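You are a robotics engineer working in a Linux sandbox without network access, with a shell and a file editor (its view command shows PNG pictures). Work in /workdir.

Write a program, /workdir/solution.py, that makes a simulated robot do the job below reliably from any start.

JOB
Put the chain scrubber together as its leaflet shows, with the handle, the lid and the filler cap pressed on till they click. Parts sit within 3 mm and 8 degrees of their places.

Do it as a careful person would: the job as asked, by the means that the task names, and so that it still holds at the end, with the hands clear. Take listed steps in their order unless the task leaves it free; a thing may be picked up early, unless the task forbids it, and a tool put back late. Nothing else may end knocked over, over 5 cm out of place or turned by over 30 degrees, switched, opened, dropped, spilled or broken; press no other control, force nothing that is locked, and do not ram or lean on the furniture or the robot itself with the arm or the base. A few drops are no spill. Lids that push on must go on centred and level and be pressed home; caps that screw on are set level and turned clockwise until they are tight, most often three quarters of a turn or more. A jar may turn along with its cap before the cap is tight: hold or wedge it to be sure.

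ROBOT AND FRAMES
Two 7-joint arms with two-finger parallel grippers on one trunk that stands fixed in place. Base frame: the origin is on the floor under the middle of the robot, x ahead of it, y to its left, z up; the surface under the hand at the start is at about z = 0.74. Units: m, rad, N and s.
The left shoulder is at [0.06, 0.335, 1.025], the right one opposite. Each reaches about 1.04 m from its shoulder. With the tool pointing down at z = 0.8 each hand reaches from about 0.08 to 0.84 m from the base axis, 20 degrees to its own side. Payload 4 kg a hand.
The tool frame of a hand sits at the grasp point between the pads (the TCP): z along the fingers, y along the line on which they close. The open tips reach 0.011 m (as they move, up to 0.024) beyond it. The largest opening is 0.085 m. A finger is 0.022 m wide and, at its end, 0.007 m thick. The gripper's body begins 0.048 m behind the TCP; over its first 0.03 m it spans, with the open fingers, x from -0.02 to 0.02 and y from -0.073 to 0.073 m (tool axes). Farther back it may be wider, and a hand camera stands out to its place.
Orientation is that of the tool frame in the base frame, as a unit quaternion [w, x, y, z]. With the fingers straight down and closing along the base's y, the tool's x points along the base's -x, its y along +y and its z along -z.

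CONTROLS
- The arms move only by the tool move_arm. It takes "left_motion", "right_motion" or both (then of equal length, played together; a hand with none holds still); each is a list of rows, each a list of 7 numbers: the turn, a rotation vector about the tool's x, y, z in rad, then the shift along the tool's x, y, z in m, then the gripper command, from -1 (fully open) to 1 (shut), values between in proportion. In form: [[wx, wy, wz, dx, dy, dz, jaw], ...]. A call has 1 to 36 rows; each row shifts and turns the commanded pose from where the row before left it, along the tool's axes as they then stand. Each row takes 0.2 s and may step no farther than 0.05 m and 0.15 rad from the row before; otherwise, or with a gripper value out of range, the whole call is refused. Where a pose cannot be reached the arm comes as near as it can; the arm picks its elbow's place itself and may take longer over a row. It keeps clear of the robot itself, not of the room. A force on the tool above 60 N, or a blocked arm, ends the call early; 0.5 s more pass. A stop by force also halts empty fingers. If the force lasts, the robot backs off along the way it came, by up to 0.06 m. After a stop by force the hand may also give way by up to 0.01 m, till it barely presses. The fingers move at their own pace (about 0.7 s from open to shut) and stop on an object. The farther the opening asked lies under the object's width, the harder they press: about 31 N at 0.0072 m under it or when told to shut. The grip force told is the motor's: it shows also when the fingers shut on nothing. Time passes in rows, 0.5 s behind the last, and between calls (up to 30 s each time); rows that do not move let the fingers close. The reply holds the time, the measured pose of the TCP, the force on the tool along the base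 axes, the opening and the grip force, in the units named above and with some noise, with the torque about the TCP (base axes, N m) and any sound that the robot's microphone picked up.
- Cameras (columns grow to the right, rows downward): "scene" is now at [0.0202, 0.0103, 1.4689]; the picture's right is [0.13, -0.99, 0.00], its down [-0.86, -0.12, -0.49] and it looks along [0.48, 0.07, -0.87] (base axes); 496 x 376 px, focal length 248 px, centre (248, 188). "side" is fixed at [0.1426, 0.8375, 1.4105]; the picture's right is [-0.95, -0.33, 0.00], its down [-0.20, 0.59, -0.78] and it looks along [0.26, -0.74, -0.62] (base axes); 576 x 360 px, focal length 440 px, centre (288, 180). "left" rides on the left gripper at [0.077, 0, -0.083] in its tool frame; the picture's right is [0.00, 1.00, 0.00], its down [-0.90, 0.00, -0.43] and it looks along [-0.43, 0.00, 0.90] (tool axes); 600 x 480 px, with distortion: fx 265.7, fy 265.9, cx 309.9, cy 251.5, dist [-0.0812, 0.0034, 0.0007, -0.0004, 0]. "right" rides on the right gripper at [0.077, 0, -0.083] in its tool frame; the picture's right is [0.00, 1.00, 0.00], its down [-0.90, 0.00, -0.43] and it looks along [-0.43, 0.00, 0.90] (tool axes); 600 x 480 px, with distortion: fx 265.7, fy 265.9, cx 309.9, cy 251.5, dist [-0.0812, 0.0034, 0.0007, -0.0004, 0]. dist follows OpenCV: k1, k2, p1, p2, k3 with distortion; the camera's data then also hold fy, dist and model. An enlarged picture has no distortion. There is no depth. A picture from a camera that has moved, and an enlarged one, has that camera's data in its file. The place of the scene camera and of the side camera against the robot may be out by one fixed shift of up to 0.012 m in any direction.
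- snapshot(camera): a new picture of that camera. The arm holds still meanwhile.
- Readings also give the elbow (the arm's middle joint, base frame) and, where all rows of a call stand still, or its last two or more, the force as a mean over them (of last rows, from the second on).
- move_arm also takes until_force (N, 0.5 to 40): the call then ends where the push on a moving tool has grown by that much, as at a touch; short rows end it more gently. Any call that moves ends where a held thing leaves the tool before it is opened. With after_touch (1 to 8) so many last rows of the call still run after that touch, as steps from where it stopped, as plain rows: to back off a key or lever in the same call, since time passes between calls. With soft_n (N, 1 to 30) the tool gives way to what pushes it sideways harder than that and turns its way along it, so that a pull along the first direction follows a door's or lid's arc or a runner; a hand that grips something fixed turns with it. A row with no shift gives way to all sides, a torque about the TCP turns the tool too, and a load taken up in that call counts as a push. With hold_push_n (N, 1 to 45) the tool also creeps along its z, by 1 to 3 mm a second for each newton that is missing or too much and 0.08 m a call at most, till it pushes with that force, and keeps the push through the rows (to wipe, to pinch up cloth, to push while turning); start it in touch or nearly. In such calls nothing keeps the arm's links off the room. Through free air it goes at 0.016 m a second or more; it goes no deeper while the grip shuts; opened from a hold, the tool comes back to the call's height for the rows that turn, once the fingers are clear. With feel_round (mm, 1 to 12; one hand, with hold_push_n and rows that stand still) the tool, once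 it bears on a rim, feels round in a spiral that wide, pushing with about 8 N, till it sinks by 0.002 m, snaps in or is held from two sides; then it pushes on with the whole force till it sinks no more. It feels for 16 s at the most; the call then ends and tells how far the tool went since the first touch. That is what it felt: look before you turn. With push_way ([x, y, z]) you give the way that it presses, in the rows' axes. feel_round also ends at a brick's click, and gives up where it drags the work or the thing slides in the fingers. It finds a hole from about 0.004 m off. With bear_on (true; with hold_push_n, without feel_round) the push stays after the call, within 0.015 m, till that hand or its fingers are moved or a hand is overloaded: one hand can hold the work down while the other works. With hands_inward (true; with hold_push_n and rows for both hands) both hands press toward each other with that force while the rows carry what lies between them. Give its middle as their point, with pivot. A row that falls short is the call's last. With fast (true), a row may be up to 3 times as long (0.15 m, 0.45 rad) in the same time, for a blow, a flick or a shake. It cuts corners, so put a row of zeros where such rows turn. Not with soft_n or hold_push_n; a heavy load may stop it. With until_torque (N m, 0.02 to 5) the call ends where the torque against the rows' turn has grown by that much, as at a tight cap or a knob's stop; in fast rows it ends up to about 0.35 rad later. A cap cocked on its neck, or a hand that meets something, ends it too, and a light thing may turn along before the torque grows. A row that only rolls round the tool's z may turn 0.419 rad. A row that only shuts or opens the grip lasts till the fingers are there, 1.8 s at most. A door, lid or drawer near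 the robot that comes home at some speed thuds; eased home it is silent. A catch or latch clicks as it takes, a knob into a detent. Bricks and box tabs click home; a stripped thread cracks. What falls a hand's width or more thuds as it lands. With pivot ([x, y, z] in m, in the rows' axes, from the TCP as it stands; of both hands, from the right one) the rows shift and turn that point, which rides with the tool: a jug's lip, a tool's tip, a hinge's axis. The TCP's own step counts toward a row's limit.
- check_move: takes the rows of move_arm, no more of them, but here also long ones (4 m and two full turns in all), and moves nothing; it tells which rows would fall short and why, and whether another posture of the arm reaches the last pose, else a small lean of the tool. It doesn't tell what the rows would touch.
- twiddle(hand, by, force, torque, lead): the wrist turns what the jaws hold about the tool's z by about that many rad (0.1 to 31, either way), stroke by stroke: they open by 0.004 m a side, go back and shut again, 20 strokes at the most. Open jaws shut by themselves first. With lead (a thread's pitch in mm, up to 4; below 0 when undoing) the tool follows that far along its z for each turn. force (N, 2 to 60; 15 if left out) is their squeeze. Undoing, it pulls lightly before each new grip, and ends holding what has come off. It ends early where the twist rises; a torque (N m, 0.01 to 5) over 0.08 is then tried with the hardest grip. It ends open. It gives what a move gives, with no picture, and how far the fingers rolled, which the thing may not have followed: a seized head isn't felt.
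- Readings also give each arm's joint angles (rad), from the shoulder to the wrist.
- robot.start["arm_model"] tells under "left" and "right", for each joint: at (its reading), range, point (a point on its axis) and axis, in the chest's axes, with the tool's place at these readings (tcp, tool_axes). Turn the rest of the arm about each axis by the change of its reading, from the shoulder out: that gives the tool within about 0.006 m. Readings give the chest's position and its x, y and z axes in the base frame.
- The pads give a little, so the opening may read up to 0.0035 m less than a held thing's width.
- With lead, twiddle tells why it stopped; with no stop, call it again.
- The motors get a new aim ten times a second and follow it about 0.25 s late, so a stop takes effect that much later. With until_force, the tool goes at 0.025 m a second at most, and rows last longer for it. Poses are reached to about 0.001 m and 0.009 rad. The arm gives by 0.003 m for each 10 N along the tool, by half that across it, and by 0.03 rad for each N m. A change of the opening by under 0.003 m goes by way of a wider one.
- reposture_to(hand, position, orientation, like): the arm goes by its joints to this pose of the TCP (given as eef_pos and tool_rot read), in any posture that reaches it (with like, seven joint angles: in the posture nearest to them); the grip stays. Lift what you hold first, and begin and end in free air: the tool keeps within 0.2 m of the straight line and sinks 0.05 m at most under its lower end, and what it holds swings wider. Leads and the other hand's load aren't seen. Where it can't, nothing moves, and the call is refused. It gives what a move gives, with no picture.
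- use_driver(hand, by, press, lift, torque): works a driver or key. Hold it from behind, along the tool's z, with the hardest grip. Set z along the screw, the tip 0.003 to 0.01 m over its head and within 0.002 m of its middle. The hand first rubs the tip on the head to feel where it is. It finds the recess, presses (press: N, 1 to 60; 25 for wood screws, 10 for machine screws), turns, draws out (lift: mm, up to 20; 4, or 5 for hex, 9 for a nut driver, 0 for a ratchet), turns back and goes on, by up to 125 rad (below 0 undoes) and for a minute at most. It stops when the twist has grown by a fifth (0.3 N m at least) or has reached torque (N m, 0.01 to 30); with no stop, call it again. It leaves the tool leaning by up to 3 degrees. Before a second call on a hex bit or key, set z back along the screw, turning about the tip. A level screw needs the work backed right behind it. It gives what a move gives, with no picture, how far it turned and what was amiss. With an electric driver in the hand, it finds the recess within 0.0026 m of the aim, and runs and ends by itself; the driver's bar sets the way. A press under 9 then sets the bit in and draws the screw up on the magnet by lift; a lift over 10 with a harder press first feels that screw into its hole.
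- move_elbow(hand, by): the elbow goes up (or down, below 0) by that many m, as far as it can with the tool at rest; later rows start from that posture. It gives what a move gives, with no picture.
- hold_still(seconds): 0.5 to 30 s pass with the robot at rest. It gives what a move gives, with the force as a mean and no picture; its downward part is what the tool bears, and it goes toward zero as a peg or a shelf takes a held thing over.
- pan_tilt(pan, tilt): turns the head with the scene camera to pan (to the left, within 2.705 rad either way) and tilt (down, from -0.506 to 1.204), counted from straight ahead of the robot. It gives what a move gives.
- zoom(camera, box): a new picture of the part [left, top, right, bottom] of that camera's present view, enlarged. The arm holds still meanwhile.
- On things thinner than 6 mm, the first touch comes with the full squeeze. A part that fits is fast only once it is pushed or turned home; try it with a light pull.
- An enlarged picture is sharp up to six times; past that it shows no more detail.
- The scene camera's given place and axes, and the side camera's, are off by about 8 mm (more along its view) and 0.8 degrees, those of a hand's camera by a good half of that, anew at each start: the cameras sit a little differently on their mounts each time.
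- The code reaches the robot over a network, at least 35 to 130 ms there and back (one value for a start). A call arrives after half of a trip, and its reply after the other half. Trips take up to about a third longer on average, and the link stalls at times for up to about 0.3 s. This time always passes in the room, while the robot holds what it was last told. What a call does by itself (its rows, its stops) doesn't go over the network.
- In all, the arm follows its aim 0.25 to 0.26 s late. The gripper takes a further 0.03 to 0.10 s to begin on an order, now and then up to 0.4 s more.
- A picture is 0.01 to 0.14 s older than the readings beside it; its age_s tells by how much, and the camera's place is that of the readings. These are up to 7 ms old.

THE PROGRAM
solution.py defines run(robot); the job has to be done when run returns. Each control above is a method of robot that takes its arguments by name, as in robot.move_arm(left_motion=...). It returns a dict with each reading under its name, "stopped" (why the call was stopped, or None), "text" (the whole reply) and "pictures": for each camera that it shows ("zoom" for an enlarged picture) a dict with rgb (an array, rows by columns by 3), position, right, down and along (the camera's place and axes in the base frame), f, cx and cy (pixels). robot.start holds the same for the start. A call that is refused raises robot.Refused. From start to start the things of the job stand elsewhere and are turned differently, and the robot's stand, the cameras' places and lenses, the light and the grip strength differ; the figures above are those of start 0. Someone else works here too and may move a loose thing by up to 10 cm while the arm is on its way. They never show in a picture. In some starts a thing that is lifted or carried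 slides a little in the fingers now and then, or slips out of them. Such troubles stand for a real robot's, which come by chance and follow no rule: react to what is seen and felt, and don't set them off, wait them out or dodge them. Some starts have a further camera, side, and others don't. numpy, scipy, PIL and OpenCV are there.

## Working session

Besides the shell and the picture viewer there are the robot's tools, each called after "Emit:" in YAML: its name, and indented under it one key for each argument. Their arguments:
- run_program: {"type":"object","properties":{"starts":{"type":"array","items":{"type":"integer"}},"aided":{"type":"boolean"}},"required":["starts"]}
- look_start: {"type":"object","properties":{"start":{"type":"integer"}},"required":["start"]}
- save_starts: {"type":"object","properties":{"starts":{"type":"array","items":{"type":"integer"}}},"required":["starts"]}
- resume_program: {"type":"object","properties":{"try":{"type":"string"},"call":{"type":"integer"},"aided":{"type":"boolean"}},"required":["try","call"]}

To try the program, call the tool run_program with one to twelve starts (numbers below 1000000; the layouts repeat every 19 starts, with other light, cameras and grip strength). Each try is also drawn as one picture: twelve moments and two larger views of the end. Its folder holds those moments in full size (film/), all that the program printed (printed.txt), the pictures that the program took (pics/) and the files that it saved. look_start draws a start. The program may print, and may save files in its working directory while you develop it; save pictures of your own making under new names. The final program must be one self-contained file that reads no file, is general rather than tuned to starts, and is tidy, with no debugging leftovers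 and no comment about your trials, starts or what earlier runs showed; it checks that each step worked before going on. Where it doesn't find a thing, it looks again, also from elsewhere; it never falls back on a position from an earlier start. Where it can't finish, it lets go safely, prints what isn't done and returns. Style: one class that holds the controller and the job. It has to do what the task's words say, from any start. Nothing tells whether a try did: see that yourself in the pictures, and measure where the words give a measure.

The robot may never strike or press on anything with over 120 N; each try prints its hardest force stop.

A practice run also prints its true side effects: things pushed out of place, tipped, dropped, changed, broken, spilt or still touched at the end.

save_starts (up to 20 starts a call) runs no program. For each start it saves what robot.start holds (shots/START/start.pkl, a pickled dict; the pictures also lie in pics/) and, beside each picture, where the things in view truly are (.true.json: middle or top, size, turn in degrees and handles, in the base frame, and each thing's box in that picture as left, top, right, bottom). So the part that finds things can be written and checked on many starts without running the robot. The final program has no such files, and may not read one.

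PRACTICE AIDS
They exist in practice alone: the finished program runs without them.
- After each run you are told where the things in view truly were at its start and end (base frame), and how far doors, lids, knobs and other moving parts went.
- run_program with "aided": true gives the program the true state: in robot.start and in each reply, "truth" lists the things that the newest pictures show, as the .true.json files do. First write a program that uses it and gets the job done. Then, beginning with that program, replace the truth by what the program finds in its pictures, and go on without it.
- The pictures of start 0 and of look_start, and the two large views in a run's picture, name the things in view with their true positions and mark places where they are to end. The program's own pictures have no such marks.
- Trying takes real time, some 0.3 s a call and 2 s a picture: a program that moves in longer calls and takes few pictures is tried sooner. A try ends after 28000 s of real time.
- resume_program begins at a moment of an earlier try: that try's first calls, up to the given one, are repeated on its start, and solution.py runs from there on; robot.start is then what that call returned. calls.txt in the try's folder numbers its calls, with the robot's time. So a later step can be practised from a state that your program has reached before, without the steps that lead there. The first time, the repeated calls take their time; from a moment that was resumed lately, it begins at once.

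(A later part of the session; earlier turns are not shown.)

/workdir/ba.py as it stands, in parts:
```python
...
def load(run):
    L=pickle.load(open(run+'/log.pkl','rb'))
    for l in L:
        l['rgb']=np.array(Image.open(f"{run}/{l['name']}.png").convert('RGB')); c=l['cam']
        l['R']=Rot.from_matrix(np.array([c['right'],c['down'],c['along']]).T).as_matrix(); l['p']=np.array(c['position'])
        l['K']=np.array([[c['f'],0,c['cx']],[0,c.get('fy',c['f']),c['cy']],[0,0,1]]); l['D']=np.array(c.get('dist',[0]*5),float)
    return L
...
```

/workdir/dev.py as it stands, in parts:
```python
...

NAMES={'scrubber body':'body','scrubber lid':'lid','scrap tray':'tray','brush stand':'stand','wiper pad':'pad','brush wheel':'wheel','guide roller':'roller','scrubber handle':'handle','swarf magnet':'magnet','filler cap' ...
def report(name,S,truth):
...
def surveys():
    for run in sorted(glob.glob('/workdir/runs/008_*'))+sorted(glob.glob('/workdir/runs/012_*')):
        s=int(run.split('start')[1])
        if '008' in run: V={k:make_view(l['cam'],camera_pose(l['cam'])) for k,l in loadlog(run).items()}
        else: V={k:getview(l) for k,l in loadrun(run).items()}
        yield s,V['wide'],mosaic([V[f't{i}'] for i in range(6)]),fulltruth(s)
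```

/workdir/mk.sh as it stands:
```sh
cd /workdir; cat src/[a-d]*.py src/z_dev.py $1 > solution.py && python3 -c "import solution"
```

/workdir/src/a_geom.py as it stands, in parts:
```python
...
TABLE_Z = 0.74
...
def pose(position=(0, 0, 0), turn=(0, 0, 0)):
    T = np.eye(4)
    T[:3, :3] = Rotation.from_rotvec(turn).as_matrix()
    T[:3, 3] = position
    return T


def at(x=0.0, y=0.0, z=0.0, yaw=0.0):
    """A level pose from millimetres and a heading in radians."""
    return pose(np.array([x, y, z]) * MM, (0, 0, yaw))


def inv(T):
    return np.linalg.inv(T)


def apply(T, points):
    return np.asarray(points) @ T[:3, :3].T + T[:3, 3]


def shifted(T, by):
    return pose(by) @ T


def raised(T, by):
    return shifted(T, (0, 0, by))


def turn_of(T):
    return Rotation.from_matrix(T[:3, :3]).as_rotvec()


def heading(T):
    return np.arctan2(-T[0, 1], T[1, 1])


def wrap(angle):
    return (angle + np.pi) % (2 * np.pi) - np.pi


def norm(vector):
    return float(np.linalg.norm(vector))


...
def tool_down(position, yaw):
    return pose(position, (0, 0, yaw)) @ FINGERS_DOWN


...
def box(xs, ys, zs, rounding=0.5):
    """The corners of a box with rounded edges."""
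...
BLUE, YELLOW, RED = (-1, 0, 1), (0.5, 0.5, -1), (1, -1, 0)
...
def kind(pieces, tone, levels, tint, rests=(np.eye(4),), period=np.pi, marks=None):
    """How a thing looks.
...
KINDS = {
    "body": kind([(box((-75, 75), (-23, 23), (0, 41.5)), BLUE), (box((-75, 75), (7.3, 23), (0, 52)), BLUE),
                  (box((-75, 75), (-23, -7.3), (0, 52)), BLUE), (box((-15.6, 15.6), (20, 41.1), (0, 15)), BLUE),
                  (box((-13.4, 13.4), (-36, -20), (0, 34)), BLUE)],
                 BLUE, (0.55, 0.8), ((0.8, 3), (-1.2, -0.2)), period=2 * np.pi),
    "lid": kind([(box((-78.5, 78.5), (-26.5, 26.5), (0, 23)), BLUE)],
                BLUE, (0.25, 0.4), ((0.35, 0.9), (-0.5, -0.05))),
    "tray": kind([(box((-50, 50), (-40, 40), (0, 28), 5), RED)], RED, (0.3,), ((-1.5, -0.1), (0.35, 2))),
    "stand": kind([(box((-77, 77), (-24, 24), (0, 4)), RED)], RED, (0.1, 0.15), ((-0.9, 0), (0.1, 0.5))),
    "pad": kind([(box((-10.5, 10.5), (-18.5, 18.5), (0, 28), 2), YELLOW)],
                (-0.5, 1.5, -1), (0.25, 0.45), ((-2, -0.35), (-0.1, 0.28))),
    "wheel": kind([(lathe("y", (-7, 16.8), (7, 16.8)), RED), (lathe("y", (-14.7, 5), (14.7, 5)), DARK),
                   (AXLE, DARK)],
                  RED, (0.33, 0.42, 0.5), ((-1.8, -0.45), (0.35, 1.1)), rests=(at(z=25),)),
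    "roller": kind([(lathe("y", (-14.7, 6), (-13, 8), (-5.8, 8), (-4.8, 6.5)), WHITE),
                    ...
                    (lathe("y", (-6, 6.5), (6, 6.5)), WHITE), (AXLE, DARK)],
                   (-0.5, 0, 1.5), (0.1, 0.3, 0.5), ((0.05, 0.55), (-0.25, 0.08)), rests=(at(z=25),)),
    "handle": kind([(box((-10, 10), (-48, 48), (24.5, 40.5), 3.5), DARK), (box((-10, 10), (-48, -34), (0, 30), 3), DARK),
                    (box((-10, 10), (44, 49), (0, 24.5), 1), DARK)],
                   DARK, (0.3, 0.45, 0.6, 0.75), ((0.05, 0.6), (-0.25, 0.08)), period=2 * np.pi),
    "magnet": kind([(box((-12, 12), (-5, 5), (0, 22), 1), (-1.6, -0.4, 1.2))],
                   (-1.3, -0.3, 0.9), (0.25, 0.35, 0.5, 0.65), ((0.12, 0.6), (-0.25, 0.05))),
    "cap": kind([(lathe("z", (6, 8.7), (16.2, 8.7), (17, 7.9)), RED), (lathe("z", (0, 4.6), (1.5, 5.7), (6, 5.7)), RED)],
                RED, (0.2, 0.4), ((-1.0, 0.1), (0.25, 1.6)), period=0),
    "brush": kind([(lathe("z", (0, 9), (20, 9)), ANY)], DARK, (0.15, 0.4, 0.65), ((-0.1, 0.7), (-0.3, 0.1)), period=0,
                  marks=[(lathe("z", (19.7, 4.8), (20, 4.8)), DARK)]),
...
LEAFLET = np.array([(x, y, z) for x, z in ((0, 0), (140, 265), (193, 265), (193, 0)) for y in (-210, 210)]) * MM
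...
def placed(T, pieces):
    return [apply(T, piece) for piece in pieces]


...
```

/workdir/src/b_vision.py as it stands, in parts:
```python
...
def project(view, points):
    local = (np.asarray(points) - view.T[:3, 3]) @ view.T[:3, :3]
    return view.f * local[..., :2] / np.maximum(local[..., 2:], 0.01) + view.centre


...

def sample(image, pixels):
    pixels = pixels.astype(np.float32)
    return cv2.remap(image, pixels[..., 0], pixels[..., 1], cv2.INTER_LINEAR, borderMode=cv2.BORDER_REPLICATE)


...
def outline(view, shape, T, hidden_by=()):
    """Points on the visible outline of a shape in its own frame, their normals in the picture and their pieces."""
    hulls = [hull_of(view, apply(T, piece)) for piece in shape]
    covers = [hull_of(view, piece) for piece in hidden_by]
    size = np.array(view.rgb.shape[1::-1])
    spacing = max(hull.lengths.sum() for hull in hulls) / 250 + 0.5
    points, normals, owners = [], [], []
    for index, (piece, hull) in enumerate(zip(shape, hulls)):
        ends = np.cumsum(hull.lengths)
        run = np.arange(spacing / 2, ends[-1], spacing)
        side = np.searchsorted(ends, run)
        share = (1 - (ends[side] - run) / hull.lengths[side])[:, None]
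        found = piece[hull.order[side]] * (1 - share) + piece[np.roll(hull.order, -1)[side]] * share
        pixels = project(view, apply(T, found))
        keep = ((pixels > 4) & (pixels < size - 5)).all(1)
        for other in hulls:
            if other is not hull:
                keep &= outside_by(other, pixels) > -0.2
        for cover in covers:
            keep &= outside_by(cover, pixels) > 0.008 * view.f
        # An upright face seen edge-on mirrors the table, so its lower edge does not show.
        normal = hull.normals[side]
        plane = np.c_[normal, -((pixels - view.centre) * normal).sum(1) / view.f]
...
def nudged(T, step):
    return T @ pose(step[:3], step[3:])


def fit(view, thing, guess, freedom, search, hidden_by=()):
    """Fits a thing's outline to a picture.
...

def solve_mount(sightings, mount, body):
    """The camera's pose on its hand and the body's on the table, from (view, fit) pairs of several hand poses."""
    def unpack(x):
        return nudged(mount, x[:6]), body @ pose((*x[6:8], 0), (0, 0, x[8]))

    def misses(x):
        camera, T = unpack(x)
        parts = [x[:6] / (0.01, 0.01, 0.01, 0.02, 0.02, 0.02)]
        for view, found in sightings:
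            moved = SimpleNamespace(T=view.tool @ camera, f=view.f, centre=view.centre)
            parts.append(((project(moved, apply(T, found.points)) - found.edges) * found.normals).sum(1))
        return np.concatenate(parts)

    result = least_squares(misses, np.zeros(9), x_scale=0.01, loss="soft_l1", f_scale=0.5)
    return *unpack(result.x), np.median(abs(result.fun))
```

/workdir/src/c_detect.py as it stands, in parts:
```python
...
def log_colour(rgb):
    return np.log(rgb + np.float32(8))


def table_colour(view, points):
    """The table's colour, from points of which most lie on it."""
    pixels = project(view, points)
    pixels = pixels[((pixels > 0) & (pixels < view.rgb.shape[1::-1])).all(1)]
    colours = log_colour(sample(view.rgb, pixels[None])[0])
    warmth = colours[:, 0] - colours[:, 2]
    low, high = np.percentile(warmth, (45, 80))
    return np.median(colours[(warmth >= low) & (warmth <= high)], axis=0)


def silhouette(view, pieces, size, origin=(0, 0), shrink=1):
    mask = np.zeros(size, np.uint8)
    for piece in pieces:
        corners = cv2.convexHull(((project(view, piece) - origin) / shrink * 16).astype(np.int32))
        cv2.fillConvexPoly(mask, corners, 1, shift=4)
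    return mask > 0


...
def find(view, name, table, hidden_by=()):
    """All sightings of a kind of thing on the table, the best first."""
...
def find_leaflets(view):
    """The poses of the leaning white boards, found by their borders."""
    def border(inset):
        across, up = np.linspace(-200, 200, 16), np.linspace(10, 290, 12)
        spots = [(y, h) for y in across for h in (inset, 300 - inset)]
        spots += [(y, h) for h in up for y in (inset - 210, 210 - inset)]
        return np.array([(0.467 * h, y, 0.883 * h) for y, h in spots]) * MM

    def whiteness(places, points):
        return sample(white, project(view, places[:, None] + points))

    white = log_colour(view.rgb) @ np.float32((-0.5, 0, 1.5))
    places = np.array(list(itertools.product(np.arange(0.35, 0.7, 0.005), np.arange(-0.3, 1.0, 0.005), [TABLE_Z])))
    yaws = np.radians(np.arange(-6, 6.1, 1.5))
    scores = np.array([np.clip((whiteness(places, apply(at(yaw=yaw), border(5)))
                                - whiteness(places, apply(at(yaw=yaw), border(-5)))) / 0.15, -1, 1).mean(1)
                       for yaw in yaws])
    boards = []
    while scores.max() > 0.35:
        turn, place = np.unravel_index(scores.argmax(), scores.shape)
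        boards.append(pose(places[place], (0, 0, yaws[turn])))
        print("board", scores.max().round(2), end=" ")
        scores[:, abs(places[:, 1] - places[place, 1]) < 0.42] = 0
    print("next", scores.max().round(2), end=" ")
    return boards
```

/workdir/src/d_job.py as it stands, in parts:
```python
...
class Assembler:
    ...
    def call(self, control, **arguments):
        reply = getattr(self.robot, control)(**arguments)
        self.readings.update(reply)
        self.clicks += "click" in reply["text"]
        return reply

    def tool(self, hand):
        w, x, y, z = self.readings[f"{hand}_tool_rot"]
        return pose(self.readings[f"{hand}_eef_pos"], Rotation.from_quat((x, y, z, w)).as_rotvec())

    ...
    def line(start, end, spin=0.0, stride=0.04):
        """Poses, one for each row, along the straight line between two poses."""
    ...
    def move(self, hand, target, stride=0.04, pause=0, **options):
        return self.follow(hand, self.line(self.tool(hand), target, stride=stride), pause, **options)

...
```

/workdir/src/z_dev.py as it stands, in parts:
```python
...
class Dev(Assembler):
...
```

View /workdir/v/a.png

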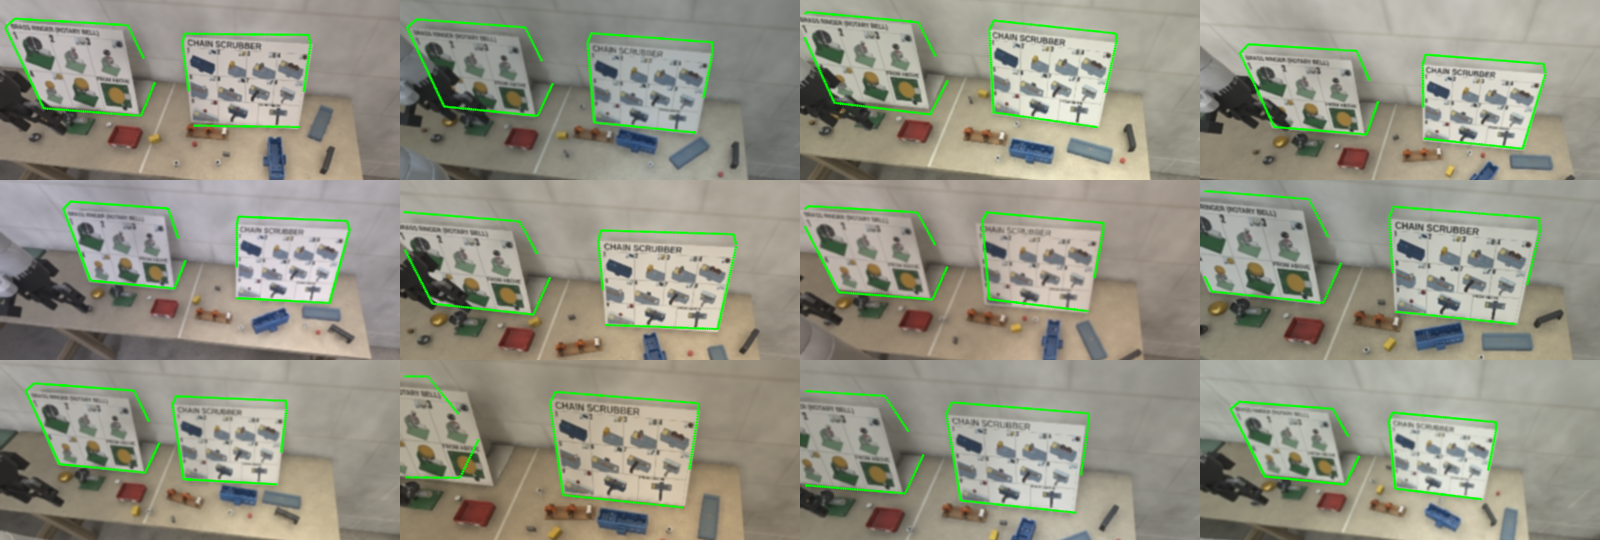

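```bash
cd /workdir && python3 - <<'E'
s=open('src/c_detect.py').read()
s=s.replace('''        print("board", scores.max().round(2), end=" ")\n''','').replace('''    print("next", scores.max().round(2), end=" ")\n''','')
s=s.replace('''        return sample(white, project(view, places[:, None] + points))
''','''        pixels = project(view, places[:, None] + points)
        return sample(white, pixels) * in_picture(view, pixels)
''')
s=s.replace("pixels = pixels[((pixels > 0) & (pixels < view.rgb.shape[1::-1])).all(1)]","pixels = pixels[in_picture(view, pixels)]")
open('src/c_detect.py','w').write(s)
s=open('src/b_vision.py').read()
s=s.replace('''def sample(''','''def in_picture(view, pixels):
    return ((pixels > 4) & (pixels < np.array(view.rgb.shape[1::-1]) - 5)).all(-1)


def sample(''').replace("keep = ((pixels > 4) & (pixels < size - 5)).all(1)","keep = in_picture(view, pixels)").replace("    size = np.array(view.rgb.shape[1::-1])\n    spacing","    spacing")
a=s.index('def solve_mount')
s=s[:a]+'''def solve_mount(sightings, mount, body, body_doubt):
    """The camera's pose on its carrier and the body's on the table that best explain (view, fit) pairs."""
    def unpack(x):
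        return nudged(mount, x[:6] * (0.01, 0.01, 0.01, 0.015, 0.015, 0.015)), nudged(body, body_doubt * np.insert(x[6:], 2, (0, 0, 0)))

    def misses(x):
        camera, T = unpack(x)
        parts = [x]
        for view, found in sightings:
            moved = SimpleNamespace(T=view.carrier @ camera, f=view.f, centre=view.centre)
            parts.append(((project(moved, apply(T, found.points)) - found.edges) * found.normals).sum(1))
        return np.concatenate(parts)

    return unpack(least_squares(misses, np.zeros(9), loss="soft_l1", f_scale=2).x)
'''
open('src/b_vision.py','w').write(s)
E
cat >> dev.py <<'E'
def true_pose(t):
    n = NAMES[t['name']]; P = np.vstack(KINDS[n].solid); mid = (P.min(0) + P.max(0)) / 2
    if n == 'stand': mid[2] = 0.0145
    return pose(t['centre'], (0, 0, np.radians(t['yaw']))) @ pose(-mid)
AREA=np.array(list(itertools.product(np.arange(0.3,0.5,0.01),np.arange(-0.25,0.45,0.01),[TABLE_Z])))
E
cat > t5.py <<'E'
from dev import *
import time
KINDS['body'].tint=np.array([(0.3,3),(-2,0)]); KINDS['body'].levels=(0.3,0.45,0.6)
data={}; T={}
for s,w,m,truth in surveys():
    B=find_leaflets(w); tab=table_colour(m,AREA); hid=[apply(b,LEAFLET) for b in B]
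    S=find(m,'body',tab,hid); tb=true_pose([t for t in truth if t['name']=='scrubber body'][0])
    f=fit(m,KINDS['body'],S[0].T,(0.02,0.02,0.02,0.02,0.02,0.05),0.005); m.carrier=m.T
    mt,_=solve_mount([(m,f)],np.eye(4),tb,0); m.T=w.T=m.T@mt; B=find_leaflets(w); o=[]
    for b in B:
        c=apply(b,[0.0965,0,0])[:2]; ts=[t for t in truth if t['name']=='leaflet']; u=min(ts,key=lambda t:norm(c-t['centre'][:2]))
        if norm(c-u['centre'][:2])<0.4: o.append((*((c-u['centre'][:2])*1e3).round().tolist(),round(np.degrees(heading(b)))-90-u['yaw']))
    print(s,report('body',S,truth),round(f.quality,2),(mt[:3,3]*1e3).round(),(turn_of(mt)*1e3).round(),len(B),o)
    data[s]=(m.T,B); c=log_colour(m.rgb)-tab
    for t in truth:
        n=NAMES.get(t['name'])
        if n in KINDS:
            mask=silhouette(m,placed(true_pose(t),KINDS[n].shape[:1]),m.rgb.shape[:2]); r,g,b=np.median(c[mask],0); T.setdefault(n,[]).append((b-r,r-g,(r+g+b)/3,np.dot([r,g,b],KINDS[n].tone)))
for n,v in T.items(): print(n,'blue,red,lum,tone',np.min(v,0).round(2),np.median(v,0).round(2),np.max(v,0).round(2))
pickle.dump(data,open('boards.pkl','wb'))
E
python3 t5.py
```

```text
1 body [0.80 -14,-3,-0d] FALSE[0.45 175,-167,-27d] 0.96 [ 4. -9. 18.] [ 1. -2. -2.] 2 [(9.0, 2.0, 1.0), (12.0, 13.0, 2.0)]
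13 body [0.86 18,-14,-0d] FALSE[0.47 -2,-214,51d] 0.98 [-11.  14. -20.] [-3. -4. -7.] 2 [(11.0, 1.0, 0.0)]
17 body [0.92 1,-3,-1d] FALSE[0.50 35,-206,-7d] 0.99 [-6. -0. -4.] [ -3.   3. -11.] 2 [(15.0, 3.0, 0.0)]
3 body [0.92 11,7,1d] FALSE[0.47 117,-183,-52d] 0.98 [ 4.  8. -4.] [-2.  8. 19.] 2 [(10.0, -1.0, 1.0)]
5 body [0.87 6,17,-180d] FALSE[0.49 76,-196,150d] 0.93 [ 186. -754.  408.] [  22. 1519. 2737.] 0 []
7 body [0.88 -7,9,1d] FALSE[0.49 -21,-218,-4d] 0.98 [ 7. -5. -2.] [1. 0. 9.] 2 [(14.0, 2.0, -2.0), (12.0, -3.0, -2.0)]
19 body [0.77 11,6,-0d] FALSE[0.52 33,-138,27d] 1.0 [8. 4. 7.] [-10.  -8.  -2.] 2 [(10.0, 2.0, -1.0), (14.0, 10.0, 0.0)]
21 body [0.85 -26,4,-1d] FALSE[0.47 -15,-207,-13d] 1.0 [  6. -13.   3.] [  9.   3. -15.] 2 [(10.0, 2.0, 1.0), (4.0, 0.0, 0.0)]
23 body [0.87 7,-7,-0d] 0.99 [ -5.   2. -15.] [-6. -2. -4.] 2 [(8.0, 5.0, 0.0), (12.0, 5.0, 0.0)]
25 body [0.93 1,0,-1d] FALSE[0.48 55,-273,-94d] 1.0 [-4.  7.  7.] [  5.   2. -10.] 2 [(13.0, 5.0, 0.0), (4.0, -5.0, 0.0)]
27 body [0.73 -13,1,180d] FALSE[0.48 -10,-146,129d] 0.85 [-177. -493.  259.] [  12. 1518. 2737.] 0 []
28 body [0.93 10,9,0d] FALSE[0.52 11,-271,104d] 0.97 [ 8.  8. -0.] [1. 1. 0.] 2 [(13.0, 2.0, -2.0)]
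29 body [0.88 11,7,1d] FALSE[0.51 117,-70,-22d] 1.0 [  2.   7. -15.] [-5.  5. 13.] 2 [(15.0, 3.0, -1.0)]
31 body [0.97 -13,0,0d] FALSE[0.51 -21,-112,-7d] 0.99 [ 2. -7. 14.] [ 4. -3.  6.] 2 [(13.0, 5.0, 0.0), (11.0, -1.0, 0.0)]
33 body [0.73 3,-2,-0d] FALSE[0.49 -8,-205,180d] 0.94 [-0. -4. 15.] [-12.  -1.  -3.] 2 [(13.0, 0.0, 0.0)]
34 body [0.95 5,6,-0d] FALSE[0.47 82,-190,39d] 1.0 [ 4.  2. -0.] [-0.  2. -2.] 2 [(11.0, 2.0, -2.0), (13.0, 5.0, 0.0)]
35 body [0.82 22,5,-0d] FALSE[0.46 38,-215,-8d] 1.0 [2. 7. 1.] [-17.  -2.  -4.] 2 [(16.0, 1.0, -3.0)]
37 body [0.86 22,4,0d] FALSE[0.43 115,-181,-152d] 1.0 [ -7.   5. -15.] [-13.   8.   4.] 2 [(14.0, -1.0, -3.0)]
body blue,red,lum,tone [ 0.64 -0.36 -0.71  0.64] [ 0.73 -0.31 -0.58  0.73] [ 0.82 -0.26 -0.45  0.82]
wheel blue,red,lum,tone [-0.86 -0.02 -0.85 -0.02] [-0.77  0.47 -0.69  0.47] [0.13 0.5  0.19 0.5 ]
roller blue,red,lum,tone [-0.01 -0.05 -0.28 -0.21] [ 0.13 -0.04  0.04  0.18] [0.16 0.01 0.19 0.36]
brush blue,red,lum,tone [-0.01 -0.07 -0.92 -0.05] [ 0.17 -0.06 -0.57  0.59] [ 0.2  -0.    0.05  0.95]
pad blue,red,lum,tone [-0.69 -0.18 -0.53 -0.13] [-0.58  0.09 -0.28  0.42] [0.4  0.12 0.01 0.57]
magnet blue,red,lum,tone [ 0.02 -0.07 -0.69 -0.07] [ 0.11 -0.04 -0.46  0.47] [ 0.18 -0.01  0.13  0.61]
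handle blue,red,lum,tone [-0.13 -0.07 -0.89  0.35] [ 0.2  -0.07 -0.71  0.73] [ 0.22  0.1  -0.36  0.91]
lid blue,red,lum,tone [-0.02 -0.19 -0.41 -0.02] [ 0.4  -0.18 -0.28  0.4 ] [0.41 0.01 0.   0.41]
cap blue,red,lum,tone [-0.58  0.01 -0.52  0.01] [-0.47  0.53 -0.33  0.53] [-0.02  0.62 -0.06  0.62]
stand blue,red,lum,tone [-0.36 -0.   -0.58 -0.  ] [-0.34  0.21 -0.52  0.21] [0.02 0.23 0.16 0.23]
tray blue,red,lum,tone [-0.58 -0.04 -0.88 -0.04] [-0.52  0.6  -0.77  0.6 ] [ 0.14  0.63 -0.2   0.63]
```

```bash
cd /workdir && python3 - <<'E'
s=open('src/a_geom.py').read()
for a,b in [("BLUE, (0.55, 0.8), ((0.8, 3), (-1.2, -0.2))","BLUE, (0.3, 0.5), ((0.5, 2), (-0.8, -0.15))"),
 ("BLUE, (0.25, 0.4), ((0.35, 0.9), (-0.5, -0.05))","BLUE, (0.2, 0.3), ((0.27, 0.58), (-0.3, -0.08))"),
 ("((-0.9, 0), (0.1, 0.5))","((-0.6, -0.1), (0.1, 0.35))"),
 ("(0.25, 0.45), ((-2, -0.35), (-0.1, 0.28))","(0.18, 0.3), ((-1.5, -0.35), (-0.05, 0.2))"),
 ("(0.33, 0.42, 0.5), ((-1.8, -0.45), (0.35, 1.1))","(0.2, 0.28, 0.35), ((-1.4, -0.5), (0.33, 0.8))"),
 ("(-0.5, 0, 1.5), (0.1, 0.3, 0.5), ((0.05, 0.55), (-0.25, 0.08))","(-1.5, 0, 2.5), (-0.3, 0.0, 0.2, 0.35), ((0.03, 0.35), (-0.15, 0.03))"),
 ("(0.3, 0.45, 0.6, 0.75), ((0.05, 0.6), (-0.25, 0.08))","(0.25, 0.4, 0.55, 0.7), ((0.08, 0.38), (-0.15, 0.0))"),
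 ("(-1.3, -0.3, 0.9), (0.25, 0.35, 0.5, 0.65), ((0.12, 0.6), (-0.25, 0.05))","(-1.3, -0.3, 0.9), (0.15, 0.25, 0.35, 0.5), ((0.04, 0.33), (-0.14, 0.01))"),
 ("((-1.0, 0.1), (0.25, 1.6))","((-0.8, -0.1), (0.3, 1))"),
 ("((-0.1, 0.7), (-0.3, 0.1))","((0, 0.4), (-0.16, 0.02))")]:
    assert a in s,a; s=s.replace(a,b)
open('src/a_geom.py','w').write(s)
E
cat > t5.py <<'E'
from dev import *
import time
data={}; sc={}
for s,w,m,truth in surveys():
    B=find_leaflets(w); tab=table_colour(m,AREA); hid=[apply(b,LEAFLET) for b in B]
    S=find(m,'body',tab,hid); tb=true_pose([t for t in truth if t['name']=='scrubber body'][0])
    T=S[0].T if abs(wrap(heading(S[0].T)-heading(tb)))<1 else S[0].T@at(yaw=np.pi)
    f=fit(m,KINDS['body'],T,(0.02,0.02,0.02,0.02,0.02,0.05),0.005); m.carrier=m.T
    mt,_=solve_mount([(m,f)],np.eye(4),tb,0); m.T=w.T=m.T@mt; B=find_leaflets(w); data[s]=(m.T,B); hid=[apply(b,LEAFLET) for b in B]
    u=min([t for t in truth if t['name']=='leaflet'],key=lambda t:t['centre'][1]); T=pose((*u['centre'][:2],0.74),(0,0,np.radians(u['yaw']+90)))@at(-96.5)@pose(turn=(0,0.5,0))
    k=kind([(box((0,3),(-210,210),(3,300)),(-0.5,0,1.5))],RED,0,0); f=fit(w,k,T,(0.01,0.01,0.01,0,0.05,0.02),0.01)
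    t=time.time(); print(s,(f.step*1e3).round(),'; '.join(report(n,find(m,n,tab,hid),truth) for n in KINDS if n not in('body','tray')),round(time.time()-t,1))
pickle.dump(data,open('boards.pkl','wb'))
E
python3 t5.py | sed 's/0\.\([0-9][0-9]\) /\1:/g; s/d\]/]/g'
```

```text
1 [-9.  1.  6.  0. 34. -2.] lid [94:0,1,0]; stand [51:1,11,0]; pad [91:-2,2,1]; wheel [68:-1,1,-1] [66:-1,1,-1]; roller [61:-1,1,0] FALSE[50:-351,369,58] FALSE[50:-13,550,44]; handle [89:-1,-0,0] FALSE[59:-278,617,108] FALSE[46:-278,403,108] [39:15,-6,-179]; magnet [90:-0,1,0] FALSE[54:156,380,89] FALSE[48:-59,162,34] FALSE[38:69,465,90]; cap [90:-1,1,0]; brush [80:-1,0,0] [64:-1,0,0] 1.6
13 [-12.  -2.   9.   0.  31.  -6.] lid [91:-2,-2,-0]; stand [55:3,13,0]; pad [88:2,2,-0]; wheel [66:1,1,-0] [64:1,1,-1]; roller [57:1,0,0]; handle [82:-3,-3,-1] FALSE[65:-278,-73,-86]; magnet [83:0,1,-1] FALSE[45:229,-1,79]; cap [85:-3,-2,0]; brush [52:-2,0,0] [44:2,1,0] 1.2
17 [-11.   0.  10.   0.  23.   4.] lid [92:1,-2,0]; stand [55:1,14,1]; pad [95:3,3,-0]; wheel [65:-0,1,-0] [64:-1,1,-1]; roller [60:0,0,0]; handle [87:4,-3,1] FALSE[65:-358,-30,-98] FALSE[49:-358,24,-98] FALSE[39:-360,596,82]; magnet [84:2,3,-0] FALSE[44:-48,157,-13] FALSE[42:-251,-176,-49] FALSE[40:-96,-214,81]; cap [87:2,-3,0]; brush [70:1,1,0] [63:-1,-0,0] 1.3
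3 [-7. -0.  5.  0. 43.  3.] lid [92:-1,-1,-0]; stand [67:0,3,0]; pad [80:-0,-0,0]; wheel [69:-1,-0,1] [67:-1,-1,-0]; roller [63:-0,-0,1]; handle [90:-1,-1,-180] FALSE[60:-156,35,-43] [39:18,-21,1] FALSE[38:-154,742,-43]; magnet [89:-1,-1,-0] FALSE[57:-263,271,-37] FALSE[36:-48,-314,87]; cap [80:-1,-0,0]; brush [83:-0,0,0] [54:-2,-0,0] 1.2
5 [-10.   2.   8.   0.  27.   5.] lid [91:2,-1,0]; stand [56:1,4,0]; pad [90:-2,1,2]; wheel [69:-2,1,-1] [65:-2,1,-1]; roller [61:-1,1,-0]; handle [75:1,-2,0] FALSE[66:-294,-7,-148] FALSE[45:-294,67,32]; magnet [90:-0,1,-1] FALSE[39:-155,-401,-73] FALSE[37:-202,-134,-31]; cap [85:1,-1,0]; brush [51:-1,1,0] [45:0,-0,0] 1.4
7 [-7. -0.  6.  0. 40.  3.] lid [92:-1,0,0]; stand [55:-0,9,-1]; pad [83:1,0,1]; wheel [65:1,1,-2] [65:1,0,-1]; roller [63:0,1,-0]; handle [92:-2,-0,0] FALSE[69:-274,81,-57] FALSE[37:-273,494,-57] FALSE[37:-272,684,-57]; magnet [91:1,0,-1] FALSE[36:-59,324,63] FALSE[35:-69,246,65]; cap [70:-1,-0,0]; brush [81:-1,0,0] [80:-1,0,0] 1.4
19 [-9. -1.  6.  0. 35.  1.] lid [91:-0,-0,-0]; stand [54:2,5,0]; pad [95:0,-0,-0]; wheel [66:1,0,-1] [60:-0,-0,-1]; roller [61:1,-0,-0] FALSE[43:67,365,-86] FALSE[40:-302,197,-85]; handle [95:0,-0,-0] FALSE[49:-175,-8,-37]; magnet [83:0,0,0] FALSE[54:193,173,-2] FALSE[38:80,75,-37] FALSE[37:122,-285,-47] FALSE[35:109,256,-22]; cap [81:0,-0,0]; brush [58:1,0,0] [51:-0,-0,0] 1.3
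21 [-7.  1.  5.  0. 50.  7.] lid [94:1,-0,1]; stand [53:-1,12,1]; pad [95:-1,-0,1]; wheel [64:-3,-0,-2] [62:-3,-0,-2]; roller [63:-2,0,-0]; handle [91:1,1,0] FALSE[50:-385,462,150] FALSE[47:-386,677,150]; magnet [90:-3,-0,1] FALSE[56:-194,-7,22] FALSE[54:-374,-416,-6]; cap [84:1,-1,0]; brush [78:-0,-1,0] [66:-2,-1,0] 1.6
23 [-10.  -0.   7.   0.  27.  -2.] lid [90:0,-1,0]; stand [56:3,17,1]; pad [94:-2,1,2]; wheel [62:-1,1,-2] [58:-2,1,-1]; roller [60:-1,1,-0]; handle [76:-1,-3,0] FALSE[65:-254,-237,-159] FALSE[42:-254,-149,-159] FALSE[37:-170,704,118]; magnet [87:-2,0,1] FALSE[42:53,-226,77] FALSE[41:18,102,-68] FALSE[37:145,291,-27]; cap [68:-1,-1,0]; brush [63:-2,0,0] [44:-1,-0,0] 1.4
25 [-10.   0.   7.   0.  42.   9.] lid [92:2,-3,0]; stand [56:1,3,0]; pad [87:-2,-0,1]; wheel [65:-1,-0,-1] [63:-2,-1,-2]; roller [61:-1,-1,-1] FALSE[58:59,84,84]; handle [83:1,-2,-0] FALSE[70:-112,-109,-125] FALSE[37:-115,484,55]; magnet [90:-3,-1,-0] FALSE[49:137,14,33]; cap [73:0,-2,0]; brush [63:1,-1,0] [63:-3,-1,0] 1.2
27 [-8.  0.  7.  0. 30.  7.] lid [90:-0,0,-0]; stand [57:1,15,0]; pad [87:-0,0,4]; wheel [61:-1,0,-2] [58:-1,0,-2]; roller [58:-1,1,-1]; handle [94:1,-1,1] FALSE[47:-285,547,-60]; magnet [90:-0,-0,-0] FALSE[42:-127,164,69] FALSE[36:-66,303,19]; cap [75:1,-1,0]; brush [71:-2,-1,0] [69:-1,-0,0] 1.2
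28 [-9. -1.  7.  0. 26.  0.] lid [89:-2,-0,0]; stand [58:4,18,-0]; pad [92:3,3,3]; wheel [63:1,3,-0] [59:2,3,-2]; roller [61:0,1,-1] FALSE[48:117,40,-84] FALSE[41:-254,186,88]; handle [84:-2,-0,0] FALSE[51:-262,-105,62]; magnet [88:4,2,-1] FALSE[48:-91,48,42] FALSE[38:-164,-286,17]; cap [86:-2,-1,0]; brush [49:0,1,0] MISSING 1.2
29 [-10.  -2.   9.   0.  29.  -3.] lid [92:-1,-1,-0]; stand [54:5,18,-0]; pad [94:1,2,-1]; wheel [66:3,2,1] [60:4,2,-1]; roller [57:3,1,-1] FALSE[42:-305,135,78]; handle [93:-1,-2,179] FALSE[61:-264,-95,-56]; magnet [93:-0,2,-1] FALSE[43:29,269,28] FALSE[42:238,306,-88]; cap [82:-2,-0,0]; brush [64:2,2,0] [62:4,2,0] 1.2
31 [-7. -0.  5.  0. 29. -3.] lid [91:0,1,0]; stand [63:1,2,-0]; pad [88:2,-0,1]; wheel [70:0,0,0] [63:-0,-1,-1]; roller [63:0,-0,-1] FALSE[38:-288,387,50]; handle [94:-1,0,-1] [50:17,-12,179]; magnet [94:1,-0,-1] FALSE[45:78,195,42] FALSE[38:-16,262,66]; cap [75:-1,1,0]; brush [61:1,-0,0] [60:1,-1,0] 1.4
33 [-8. -0.  6.  0. 35. -1.] lid [91:-0,0,-0]; stand [60:1,-1,-0] [46:7,13,-0]; pad [94:1,-0,-1]; wheel [61:0,-0,-1] [55:0,0,-2]; roller [66:0,1,0]; handle [83:-0,-1,0] FALSE[63:-220,89,67]; magnet [90:0,-1,-0] FALSE[43:46,-31,-81]; cap [82:0,0,0]; brush [81:-1,0,0] [62:-0,-0,0] 1.3
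34 [-8.  0.  6.  0. 40. -2.] lid [90:0,1,0]; stand [51:1,14,0]; pad [91:-0,1,3]; wheel [68:-0,1,1] [67:-0,2,-0]; roller [59:0,1,1]; handle [89:0,1,0] FALSE[47:-158,-78,-3]; magnet [87:-1,1,1] FALSE[46:-53,-115,-65]; cap [79:1,0,0]; brush [73:-1,2,0] [53:-0,0,0] 1.2
35 [-9. -3.  6.  0. 41. -6.] lid [77:-2,1,-0]; stand [54:5,13,-1]; pad [94:5,2,1]; wheel [68:5,3,-2] [67:4,2,-2]; roller [59:3,1,0] FALSE[41:62,343,89]; handle [80:-4,0,-1] FALSE[58:-501,-35,-143]; magnet [90:6,3,-0] FALSE[72:107,-129,-24]; cap [97:2,0,0]; brush [81:1,0,0] [75:5,5,0] 1.3
37 [-7. -0.  6.  0. 39. -7.] lid [89:-1,-1,-0]; stand [64:2,4,-0] [45:-0,19,-0]; pad [90:0,-0,1]; wheel [68:2,0,0] [65:1,0,-1]; roller [63:1,-0,-0]; handle [89:-1,-0,-0] FALSE[55:-158,33,177]; magnet [80:1,-0,2] FALSE[44:138,295,-86]; cap [81:-0,-0,0]; brush [86:0,0,0] [54:2,-0,0] 1.3
```

```bash
cd /workdir
cat > x1.py <<'E'
def run(robot):
    d=Dev(robot); h='right'; T0=tool_down((0.36,-0.15,0.92),0.7); aim=d.tool(h); d.move(h,T0,pause=5); aim=T0; rng=np.random.default_rng(0)
    def go(T,n=1,pause=1,**k):
        nonlocal aim
        s=inv(aim)@T; d.call('move_arm',right_motion=[[*map(float,turn_of(s)/n),*map(float,s[:3,3]/n),-1]]*n+[[0]*6+[-1]]*pause,**k); aim=T
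        return ((aim-T0)[:3,3]*1e3).round(1),((d.tool(h)-T0)[:3,3]*1e3).round(1),(turn_of(d.tool(h)@inv(T0))*1e3).round()
    print('A x steps');  print([go(shifted(T0,(k*0.00025,0,0)))[1][:2].tolist() for k in [*range(9),*range(8,-5,-1)]])
    print('B x steps with z'); print([go(shifted(T0,(k*0.00025,0,-0.003*(i%2))))[1][:2].tolist() for i,k in enumerate([*range(9),*range(8,-5,-1)])])
    print('C z only'); print([go(shifted(T0,(0,0,-0.002*k)))[1].tolist() for k in range(14)])
    print('D z guarded'); print([go(shifted(T0,(0,0,-0.012*(k%2))),n=4,pause=0,until_force=4)[1].tolist() for k in range(8)])
    print('E random')
    for k in range(8): print(*go(shifted(T0,rng.uniform(-0.03,0.03,3)),n=2,pause=2))
E
sh mk.sh x1.py
```

```text
(no output)
```

Emit:
run_program:
  starts: [1]
  aided: true

```text
start 1: the program ran to its end; ended at 80 s after 75 calls; force stops 0; side effects: none; picture: runs/013_start1/film.png
truly, at the start (base frame, m): scrubber body middle [0.402, -0.041, 0.766], turned 7.0 degrees; brush wheel middle [0.493, 0.279, 0.765], turned -89.0 degrees; brush wheel middle [0.495, 0.211, 0.765], turned -89.0 degrees; guide roller middle [0.496, 0.153, 0.765], turned -89.0 degrees; side brush middle [0.35, 0.298, 0.75], turned 120.0 degrees; side brush middle [0.369, 0.155, 0.75], turned -141.0 degrees; wiper pad middle [0.438, 0.404, 0.754], turned -147.0 degrees; swarf magnet middle [0.408, 0.132, 0.751], turned -92.0 degrees; scrubber handle middle [0.423, -0.224, 0.76], turned -108.0 degrees; scrubber lid middle [0.59, -0.211, 0.751], turned 160.0 degrees; filler cap middle [0.436, 0.255, 0.748], turned 99.0 degrees; brush stand middle [0.494, 0.219, 0.754], turned -89.0 degrees; scrap tray middle [0.433, 0.515, 0.754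], turned -90.0 degrees; leaflet middle [0.642, 0.088, 0.873], turned -88.0 degrees; new gear middle [0.483, 0.605, 0.746], turned -90.0 degrees; leaflet middle [0.644, 0.72, 0.873], turned -90.0 degrees
truly, at the end (base frame, m): scrubber body middle [0.402, -0.041, 0.766], turned 7.0 degrees; brush wheel middle [0.493, 0.279, 0.765], turned -89.0 degrees; brush wheel middle [0.495, 0.211, 0.765], turned -89.0 degrees; guide roller middle [0.496, 0.153, 0.765], turned -89.0 degrees; side brush middle [0.35, 0.298, 0.75], turned 120.0 degrees; side brush middle [0.369, 0.155, 0.75], turned -141.0 degrees; wiper pad middle [0.438, 0.404, 0.754], turned -147.0 degrees; swarf magnet middle [0.408, 0.132, 0.751], turned -92.0 degrees; scrubber handle middle [0.423, -0.224, 0.76], turned -108.0 degrees; scrubber lid middle [0.59, -0.211, 0.751], turned 160.0 degrees; filler cap middle [0.436, 0.255, 0.748], turned 99.0 degrees; brush stand middle [0.494, 0.219, 0.754], turned -89.0 degrees; scrap tray middle [0.433, 0.515, 0.754], turned -90.0 degrees; new gear middle [0.483, 0.605, 0.746], turned -90.0 degrees; leaflet middle [0.642, 0.088, 0.873], turned -88.0 degrees; leaflet middle [0.644, 0.72, 0.873], turned -90.0 degrees
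A x steps
[[-0.2, 0.2], [-0.2, 0.2], [-0.3, 0.3], [0.3, 0.3], [0.3, 0.3], [0.3, 0.4], [1.3, 0.5], [1.7, -0.6], [2.5, 0.0], [2.5, -0.1], [2.6, -0.2], [2.5, -0.2], [2.5, -0.1], [1.3, -0.1], [1.3, -0.1], [1.3, -0.1], [0.8, 0.0], [0.8, 0.0], [-0.1, -0.2], [-0.1, -0.2], [-1.2, -0.4], [-1.2, 0.5]]
B x steps with z
[[-0.3, 0.9], [-0.3, 0.9], [0.8, 0.1], [1.0, 0.1], [0.8, 0.3], [1.7, 0.2], [2.5, 0.4], [2.5, 0.5], [2.6, 0.0], [2.3, 0.1], [2.5, -0.1], [1.4, -0.4], [1.5, 0.0], [1.3, 0.0], [1.3, -0.1], [0.1, 0.8], [0.4, 0.7], [-0.9, 0.4], [-2.0, 0.2], [-1.6, 0.3], [-1.3, 0.5], [-1.1, 0.6]]
C z only
[[-0.3, 0.8, -0.7], [-0.3, 0.7, -1.9], [-0.8, 0.6, -4.4], [-0.5, 0.7, -6.0], [-0.6, 0.6, -8.0], [-0.4, 0.6, -10.2], [-1.2, 0.5, -11.7], [-1.2, 0.5, -13.6], [-0.8, 0.6, -15.7], [-0.5, 0.7, -18.3], [-0.3, 0.4, -19.7], [-0.5, 0.4, -21.7], [-0.3, 0.4, -23.6], [-0.2, -0.5, -25.6]]
D z guarded
[[-0.1, 0.3, 0.0], [-0.1, 0.0, -12.0], [0.2, 0.4, -0.7], [0.1, 0.3, -12.1], [-0.3, 1.2, 0.3], [0.0, 0.3, -11.4], [0.3, 0.3, -0.4], [-0.6, 0.0, -12.9]]
E random
[  8.2 -13.8 -27.5] [  7.1 -13.6 -28.4] [-1.  2. -4.]
[-29.   18.8  24.8] [-31.6  19.7  23.6] [-2. -1. -4.]
[ 6.4 13.8  2.6] [ 5.8 14.   0.7] [-3.  1. -4.]
[ 26.1  19.  -29.8] [ 24.8  19.4 -31.8] [-3.  1. -4.]
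[ 21.4 -28.   13.8] [ 20.5 -26.9  12.8] [-2. -1. -4.]
[-19.5  21.8   2.5] [-19.2  22.5   2.2] [-2. -1. -4.]
[-12.   -4.6 -28.3] [-12.3  -3.8 -29.5] [-3.  1. -4.]
[-22.5  10.2   8.8] [-22.6  11.9   8.3] [-3.  1. -4.]
```

```bash
cd /workdir && cat > x1.py <<'E'
def run(robot):
    d=Dev(robot); h='right'; aim=d.tool(h); rng=np.random.default_rng(0); rec=[]
    def err(tag):
        rec.append((tag,aim.copy(),d.tool(h),d.readings['right_joint angles'],d.readings['time_s']))
    def go(T,pause=0,stride=0.04,**k):
        nonlocal aim
        P=[aim]+d.line(aim,T,stride=stride); S=[inv(a)@b for a,b in zip(P,P[1:])]
        d.call('move_arm',right_motion=[[*map(float,turn_of(s)),*map(float,s[:3,3]),-1] for s in S]+[[0]*6+[-1]]*pause,**k); aim=T
    for k in range(12):
        T=tool_down(np.array((0.36,-0.15,0.93))+rng.uniform(-1,1,3)*(0.06,0.12,0.03),rng.uniform(-1.5,-0.3)); go(T); err('go')
        for i in range(3): d.call('hold_still',seconds=0.5); err('hold')
        for i in range(3): go(T); err('zero')
        for i in range(4): go(raised(aim,-0.004),stride=0.0021,until_force=4); err('down')
    pickle.dump(rec,open('log.pkl','wb'))
E
sh mk.sh x1.py
```

```text
(no output)
```

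Emit:
run_program:
  starts: [1]
  aided: true

```text
start 1: the program ran to its end; ended at 132 s after 132 calls; force stops 0; side effects: none; picture: runs/014_start1/film.png
truly, at the start (base frame, m): scrubber body middle [0.402, -0.041, 0.766], turned 7.0 degrees; brush wheel middle [0.493, 0.279, 0.765], turned -89.0 degrees; brush wheel middle [0.495, 0.211, 0.765], turned -89.0 degrees; guide roller middle [0.496, 0.153, 0.765], turned -89.0 degrees; side brush middle [0.35, 0.298, 0.75], turned 120.0 degrees; side brush middle [0.369, 0.155, 0.75], turned -141.0 degrees; wiper pad middle [0.438, 0.404, 0.754], turned -147.0 degrees; swarf magnet middle [0.408, 0.132, 0.751], turned -92.0 degrees; scrubber handle middle [0.423, -0.224, 0.76], turned -108.0 degrees; scrubber lid middle [0.59, -0.211, 0.751], turned 160.0 degrees; filler cap middle [0.436, 0.255, 0.748], turned 99.0 degrees; brush stand middle [0.494, 0.219, 0.754], turned -89.0 degrees; scrap tray middle [0.433, 0.515, 0.754], turned -90.0 degrees; leaflet middle [0.642, 0.088, 0.873], turned -88.0 degrees; new gear middle [0.483, 0.605, 0.746], turned -90.0 degrees; leaflet middle [0.644, 0.72, 0.873], turned -90.0 degrees
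truly, at the end (base frame, m): scrubber body middle [0.402, -0.041, 0.766], turned 7.0 degrees; brush wheel middle [0.493, 0.279, 0.765], turned -89.0 degrees; brush wheel middle [0.495, 0.211, 0.765], turned -89.0 degrees; guide roller middle [0.496, 0.153, 0.765], turned -89.0 degrees; side brush middle [0.35, 0.298, 0.75], turned 120.0 degrees; side brush middle [0.369, 0.155, 0.75], turned -141.0 degrees; wiper pad middle [0.438, 0.404, 0.754], turned -147.0 degrees; swarf magnet middle [0.408, 0.132, 0.751], turned -92.0 degrees; scrubber handle middle [0.423, -0.224, 0.76], turned -108.0 degrees; scrubber lid middle [0.59, -0.211, 0.751], turned 160.0 degrees; filler cap middle [0.436, 0.255, 0.748], turned 99.0 degrees; brush stand middle [0.494, 0.219, 0.754], turned -89.0 degrees; scrap tray middle [0.433, 0.515, 0.754], turned -90.0 degrees; leaflet middle [0.642, 0.088, 0.873], turned -88.0 degrees; new gear middle [0.483, 0.605, 0.746], turned -90.0 degrees; leaflet middle [0.644, 0.72, 0.873], turned -90.0 degrees
```

```bash
cd /workdir && cat > t7.py <<'E'
from dev import *
R=pickle.load(open(sorted(glob.glob('runs/014*'))[-1]+'/log.pkl','rb'))
for k in range(0,len(R),11):
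    r=R[k:k+11]; print('aim',(r[0][1][:2,3]*1e3).round(1),'rot',(turn_of(r[3][2]@inv(r[3][1]))*1e3).round(),(turn_of(r[10][2]@inv(r[10][1]))*1e3).round())
    for a in (0,1): print('    ',' '.join(f'{(x[2][a,3]-x[1][a,3])*1e3:4.1f}' for x in r))
E
python3 t7.py
```

```text
aim [ 376.4 -205.3] rot [ 3. -3. -0.] [ 3. -3. -0.]
      0.1 -0.0 -0.0 -0.0 -0.0 -0.0 -0.0 -0.0 -0.1 -0.5 -0.3
      0.4  0.6  0.6  0.6  0.6  0.6  0.6 -0.6 -0.7 -0.5  0.3
aim [397.6 -50.9] rot [-1. -2.  1.] [ 1. -3.  1.]
     -0.5 -0.1 -0.1 -0.1 -0.1 -0.1 -0.1  1.1  0.0  0.1  0.5
      0.3 -0.5 -0.5 -0.5 -0.5 -0.5 -0.5 -0.5 -0.9 -0.9 -0.1
aim [365.2 -45.6] rot [-0.  6.  1.] [-0.  6.  1.]
      1.1  1.1  1.1  1.1  1.1  1.1  1.1 -0.0 -0.6 -0.3 -0.1
      0.2  0.2  0.2  0.2  0.2  0.2  0.2  0.3 -0.1 -0.0 -0.0
aim [ 402.9 -261.9] rot [ 4. -1. -5.] [ 4. -1. -5.]
     -0.2 -0.2 -0.2 -0.2  0.1  0.1  0.1  0.4  0.2  0.0 -0.6
      0.1  0.1  0.1  0.1 -0.8 -0.8 -0.8 -0.2 -0.6 -0.5 -0.4
aim [ 403.6 -140. ] rot [3. 1. 1.] [3. 1. 1.]
      0.3  0.2  0.2  0.2  0.2  0.2  0.2 -0.4 -0.5 -0.2 -0.6
      0.6  0.1  0.1  0.1  0.1  0.1  0.1  0.0 -0.1  0.0 -0.3
aim [ 303.4 -240.2] rot [-1. -2. -2.] [-1. -2. -2.]
     -2.8 -2.1 -2.1 -2.1 -2.1 -2.1 -2.1 -1.3 -1.4 -0.3 -0.3
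     -1.6 -1.1 -1.1 -1.1 -1.1 -1.1 -1.1 -0.5 -0.7 -0.3 -0.6
aim [ 373.8 -177.9] rot [-2.  0. -2.] [-4.  1. -2.]
     -1.3 -1.4 -1.4 -1.4 -1.4 -1.4 -1.4 -0.1 -1.2 -0.0 -1.0
     -0.7 -0.7 -0.7 -0.7 -0.7 -0.7 -0.7 -0.2 -0.4 -0.2 -0.7
aim [ 382.3 -113.9] rot [-0. -0. -1.] [-0. -0.  0.]
      0.2 -0.1 -0.1 -0.1 -0.1 -0.1 -0.1 -0.2 -0.1 -0.3 -0.4
      0.3 -0.5 -0.5 -0.5 -0.5 -0.5 -0.5 -0.4 -0.3 -0.6  0.6
aim [316.2 -96.8] rot [ 0.  4. -1.] [0. 4. 1.]
      0.3  0.8  0.9  0.8  0.8  0.8  0.8 -0.1  0.3 -0.1 -0.2
      0.1  0.1  0.3  0.3  0.3  0.3  0.3  0.0  0.3 -0.6  0.0
aim [358.3 -56.5] rot [ 3.  1. -4.] [ 3.  1. -4.]
     -0.1 -0.0 -0.0 -0.0 -0.0 -0.0 -0.0  0.6 -0.4 -0.3 -0.1
     -0.5 -0.4 -0.4 -0.4 -0.4 -0.4 -0.4 -0.4 -0.5 -0.5 -0.4
aim [ 368.6 -192.8] rot [-0. -0.  1.] [-1.  3.  1.]
     -1.4 -1.2 -1.2 -1.2 -1.2 -1.2 -1.2 -0.6  0.2 -0.4 -0.4
     -1.0 -0.0 -0.1 -0.0 -0.0 -0.0 -0.0 -0.8 -0.7 -0.3 -0.5
aim [347.  -56.3] rot [3. 3. 0.] [3. 3. 0.]
      0.6  0.7  0.7  0.7  0.7  0.7  0.7 -0.2 -0.3 -0.3 -0.4
      1.2  0.8  0.8  0.8  0.8  0.8  0.8  0.6  0.4  0.5  0.2
```

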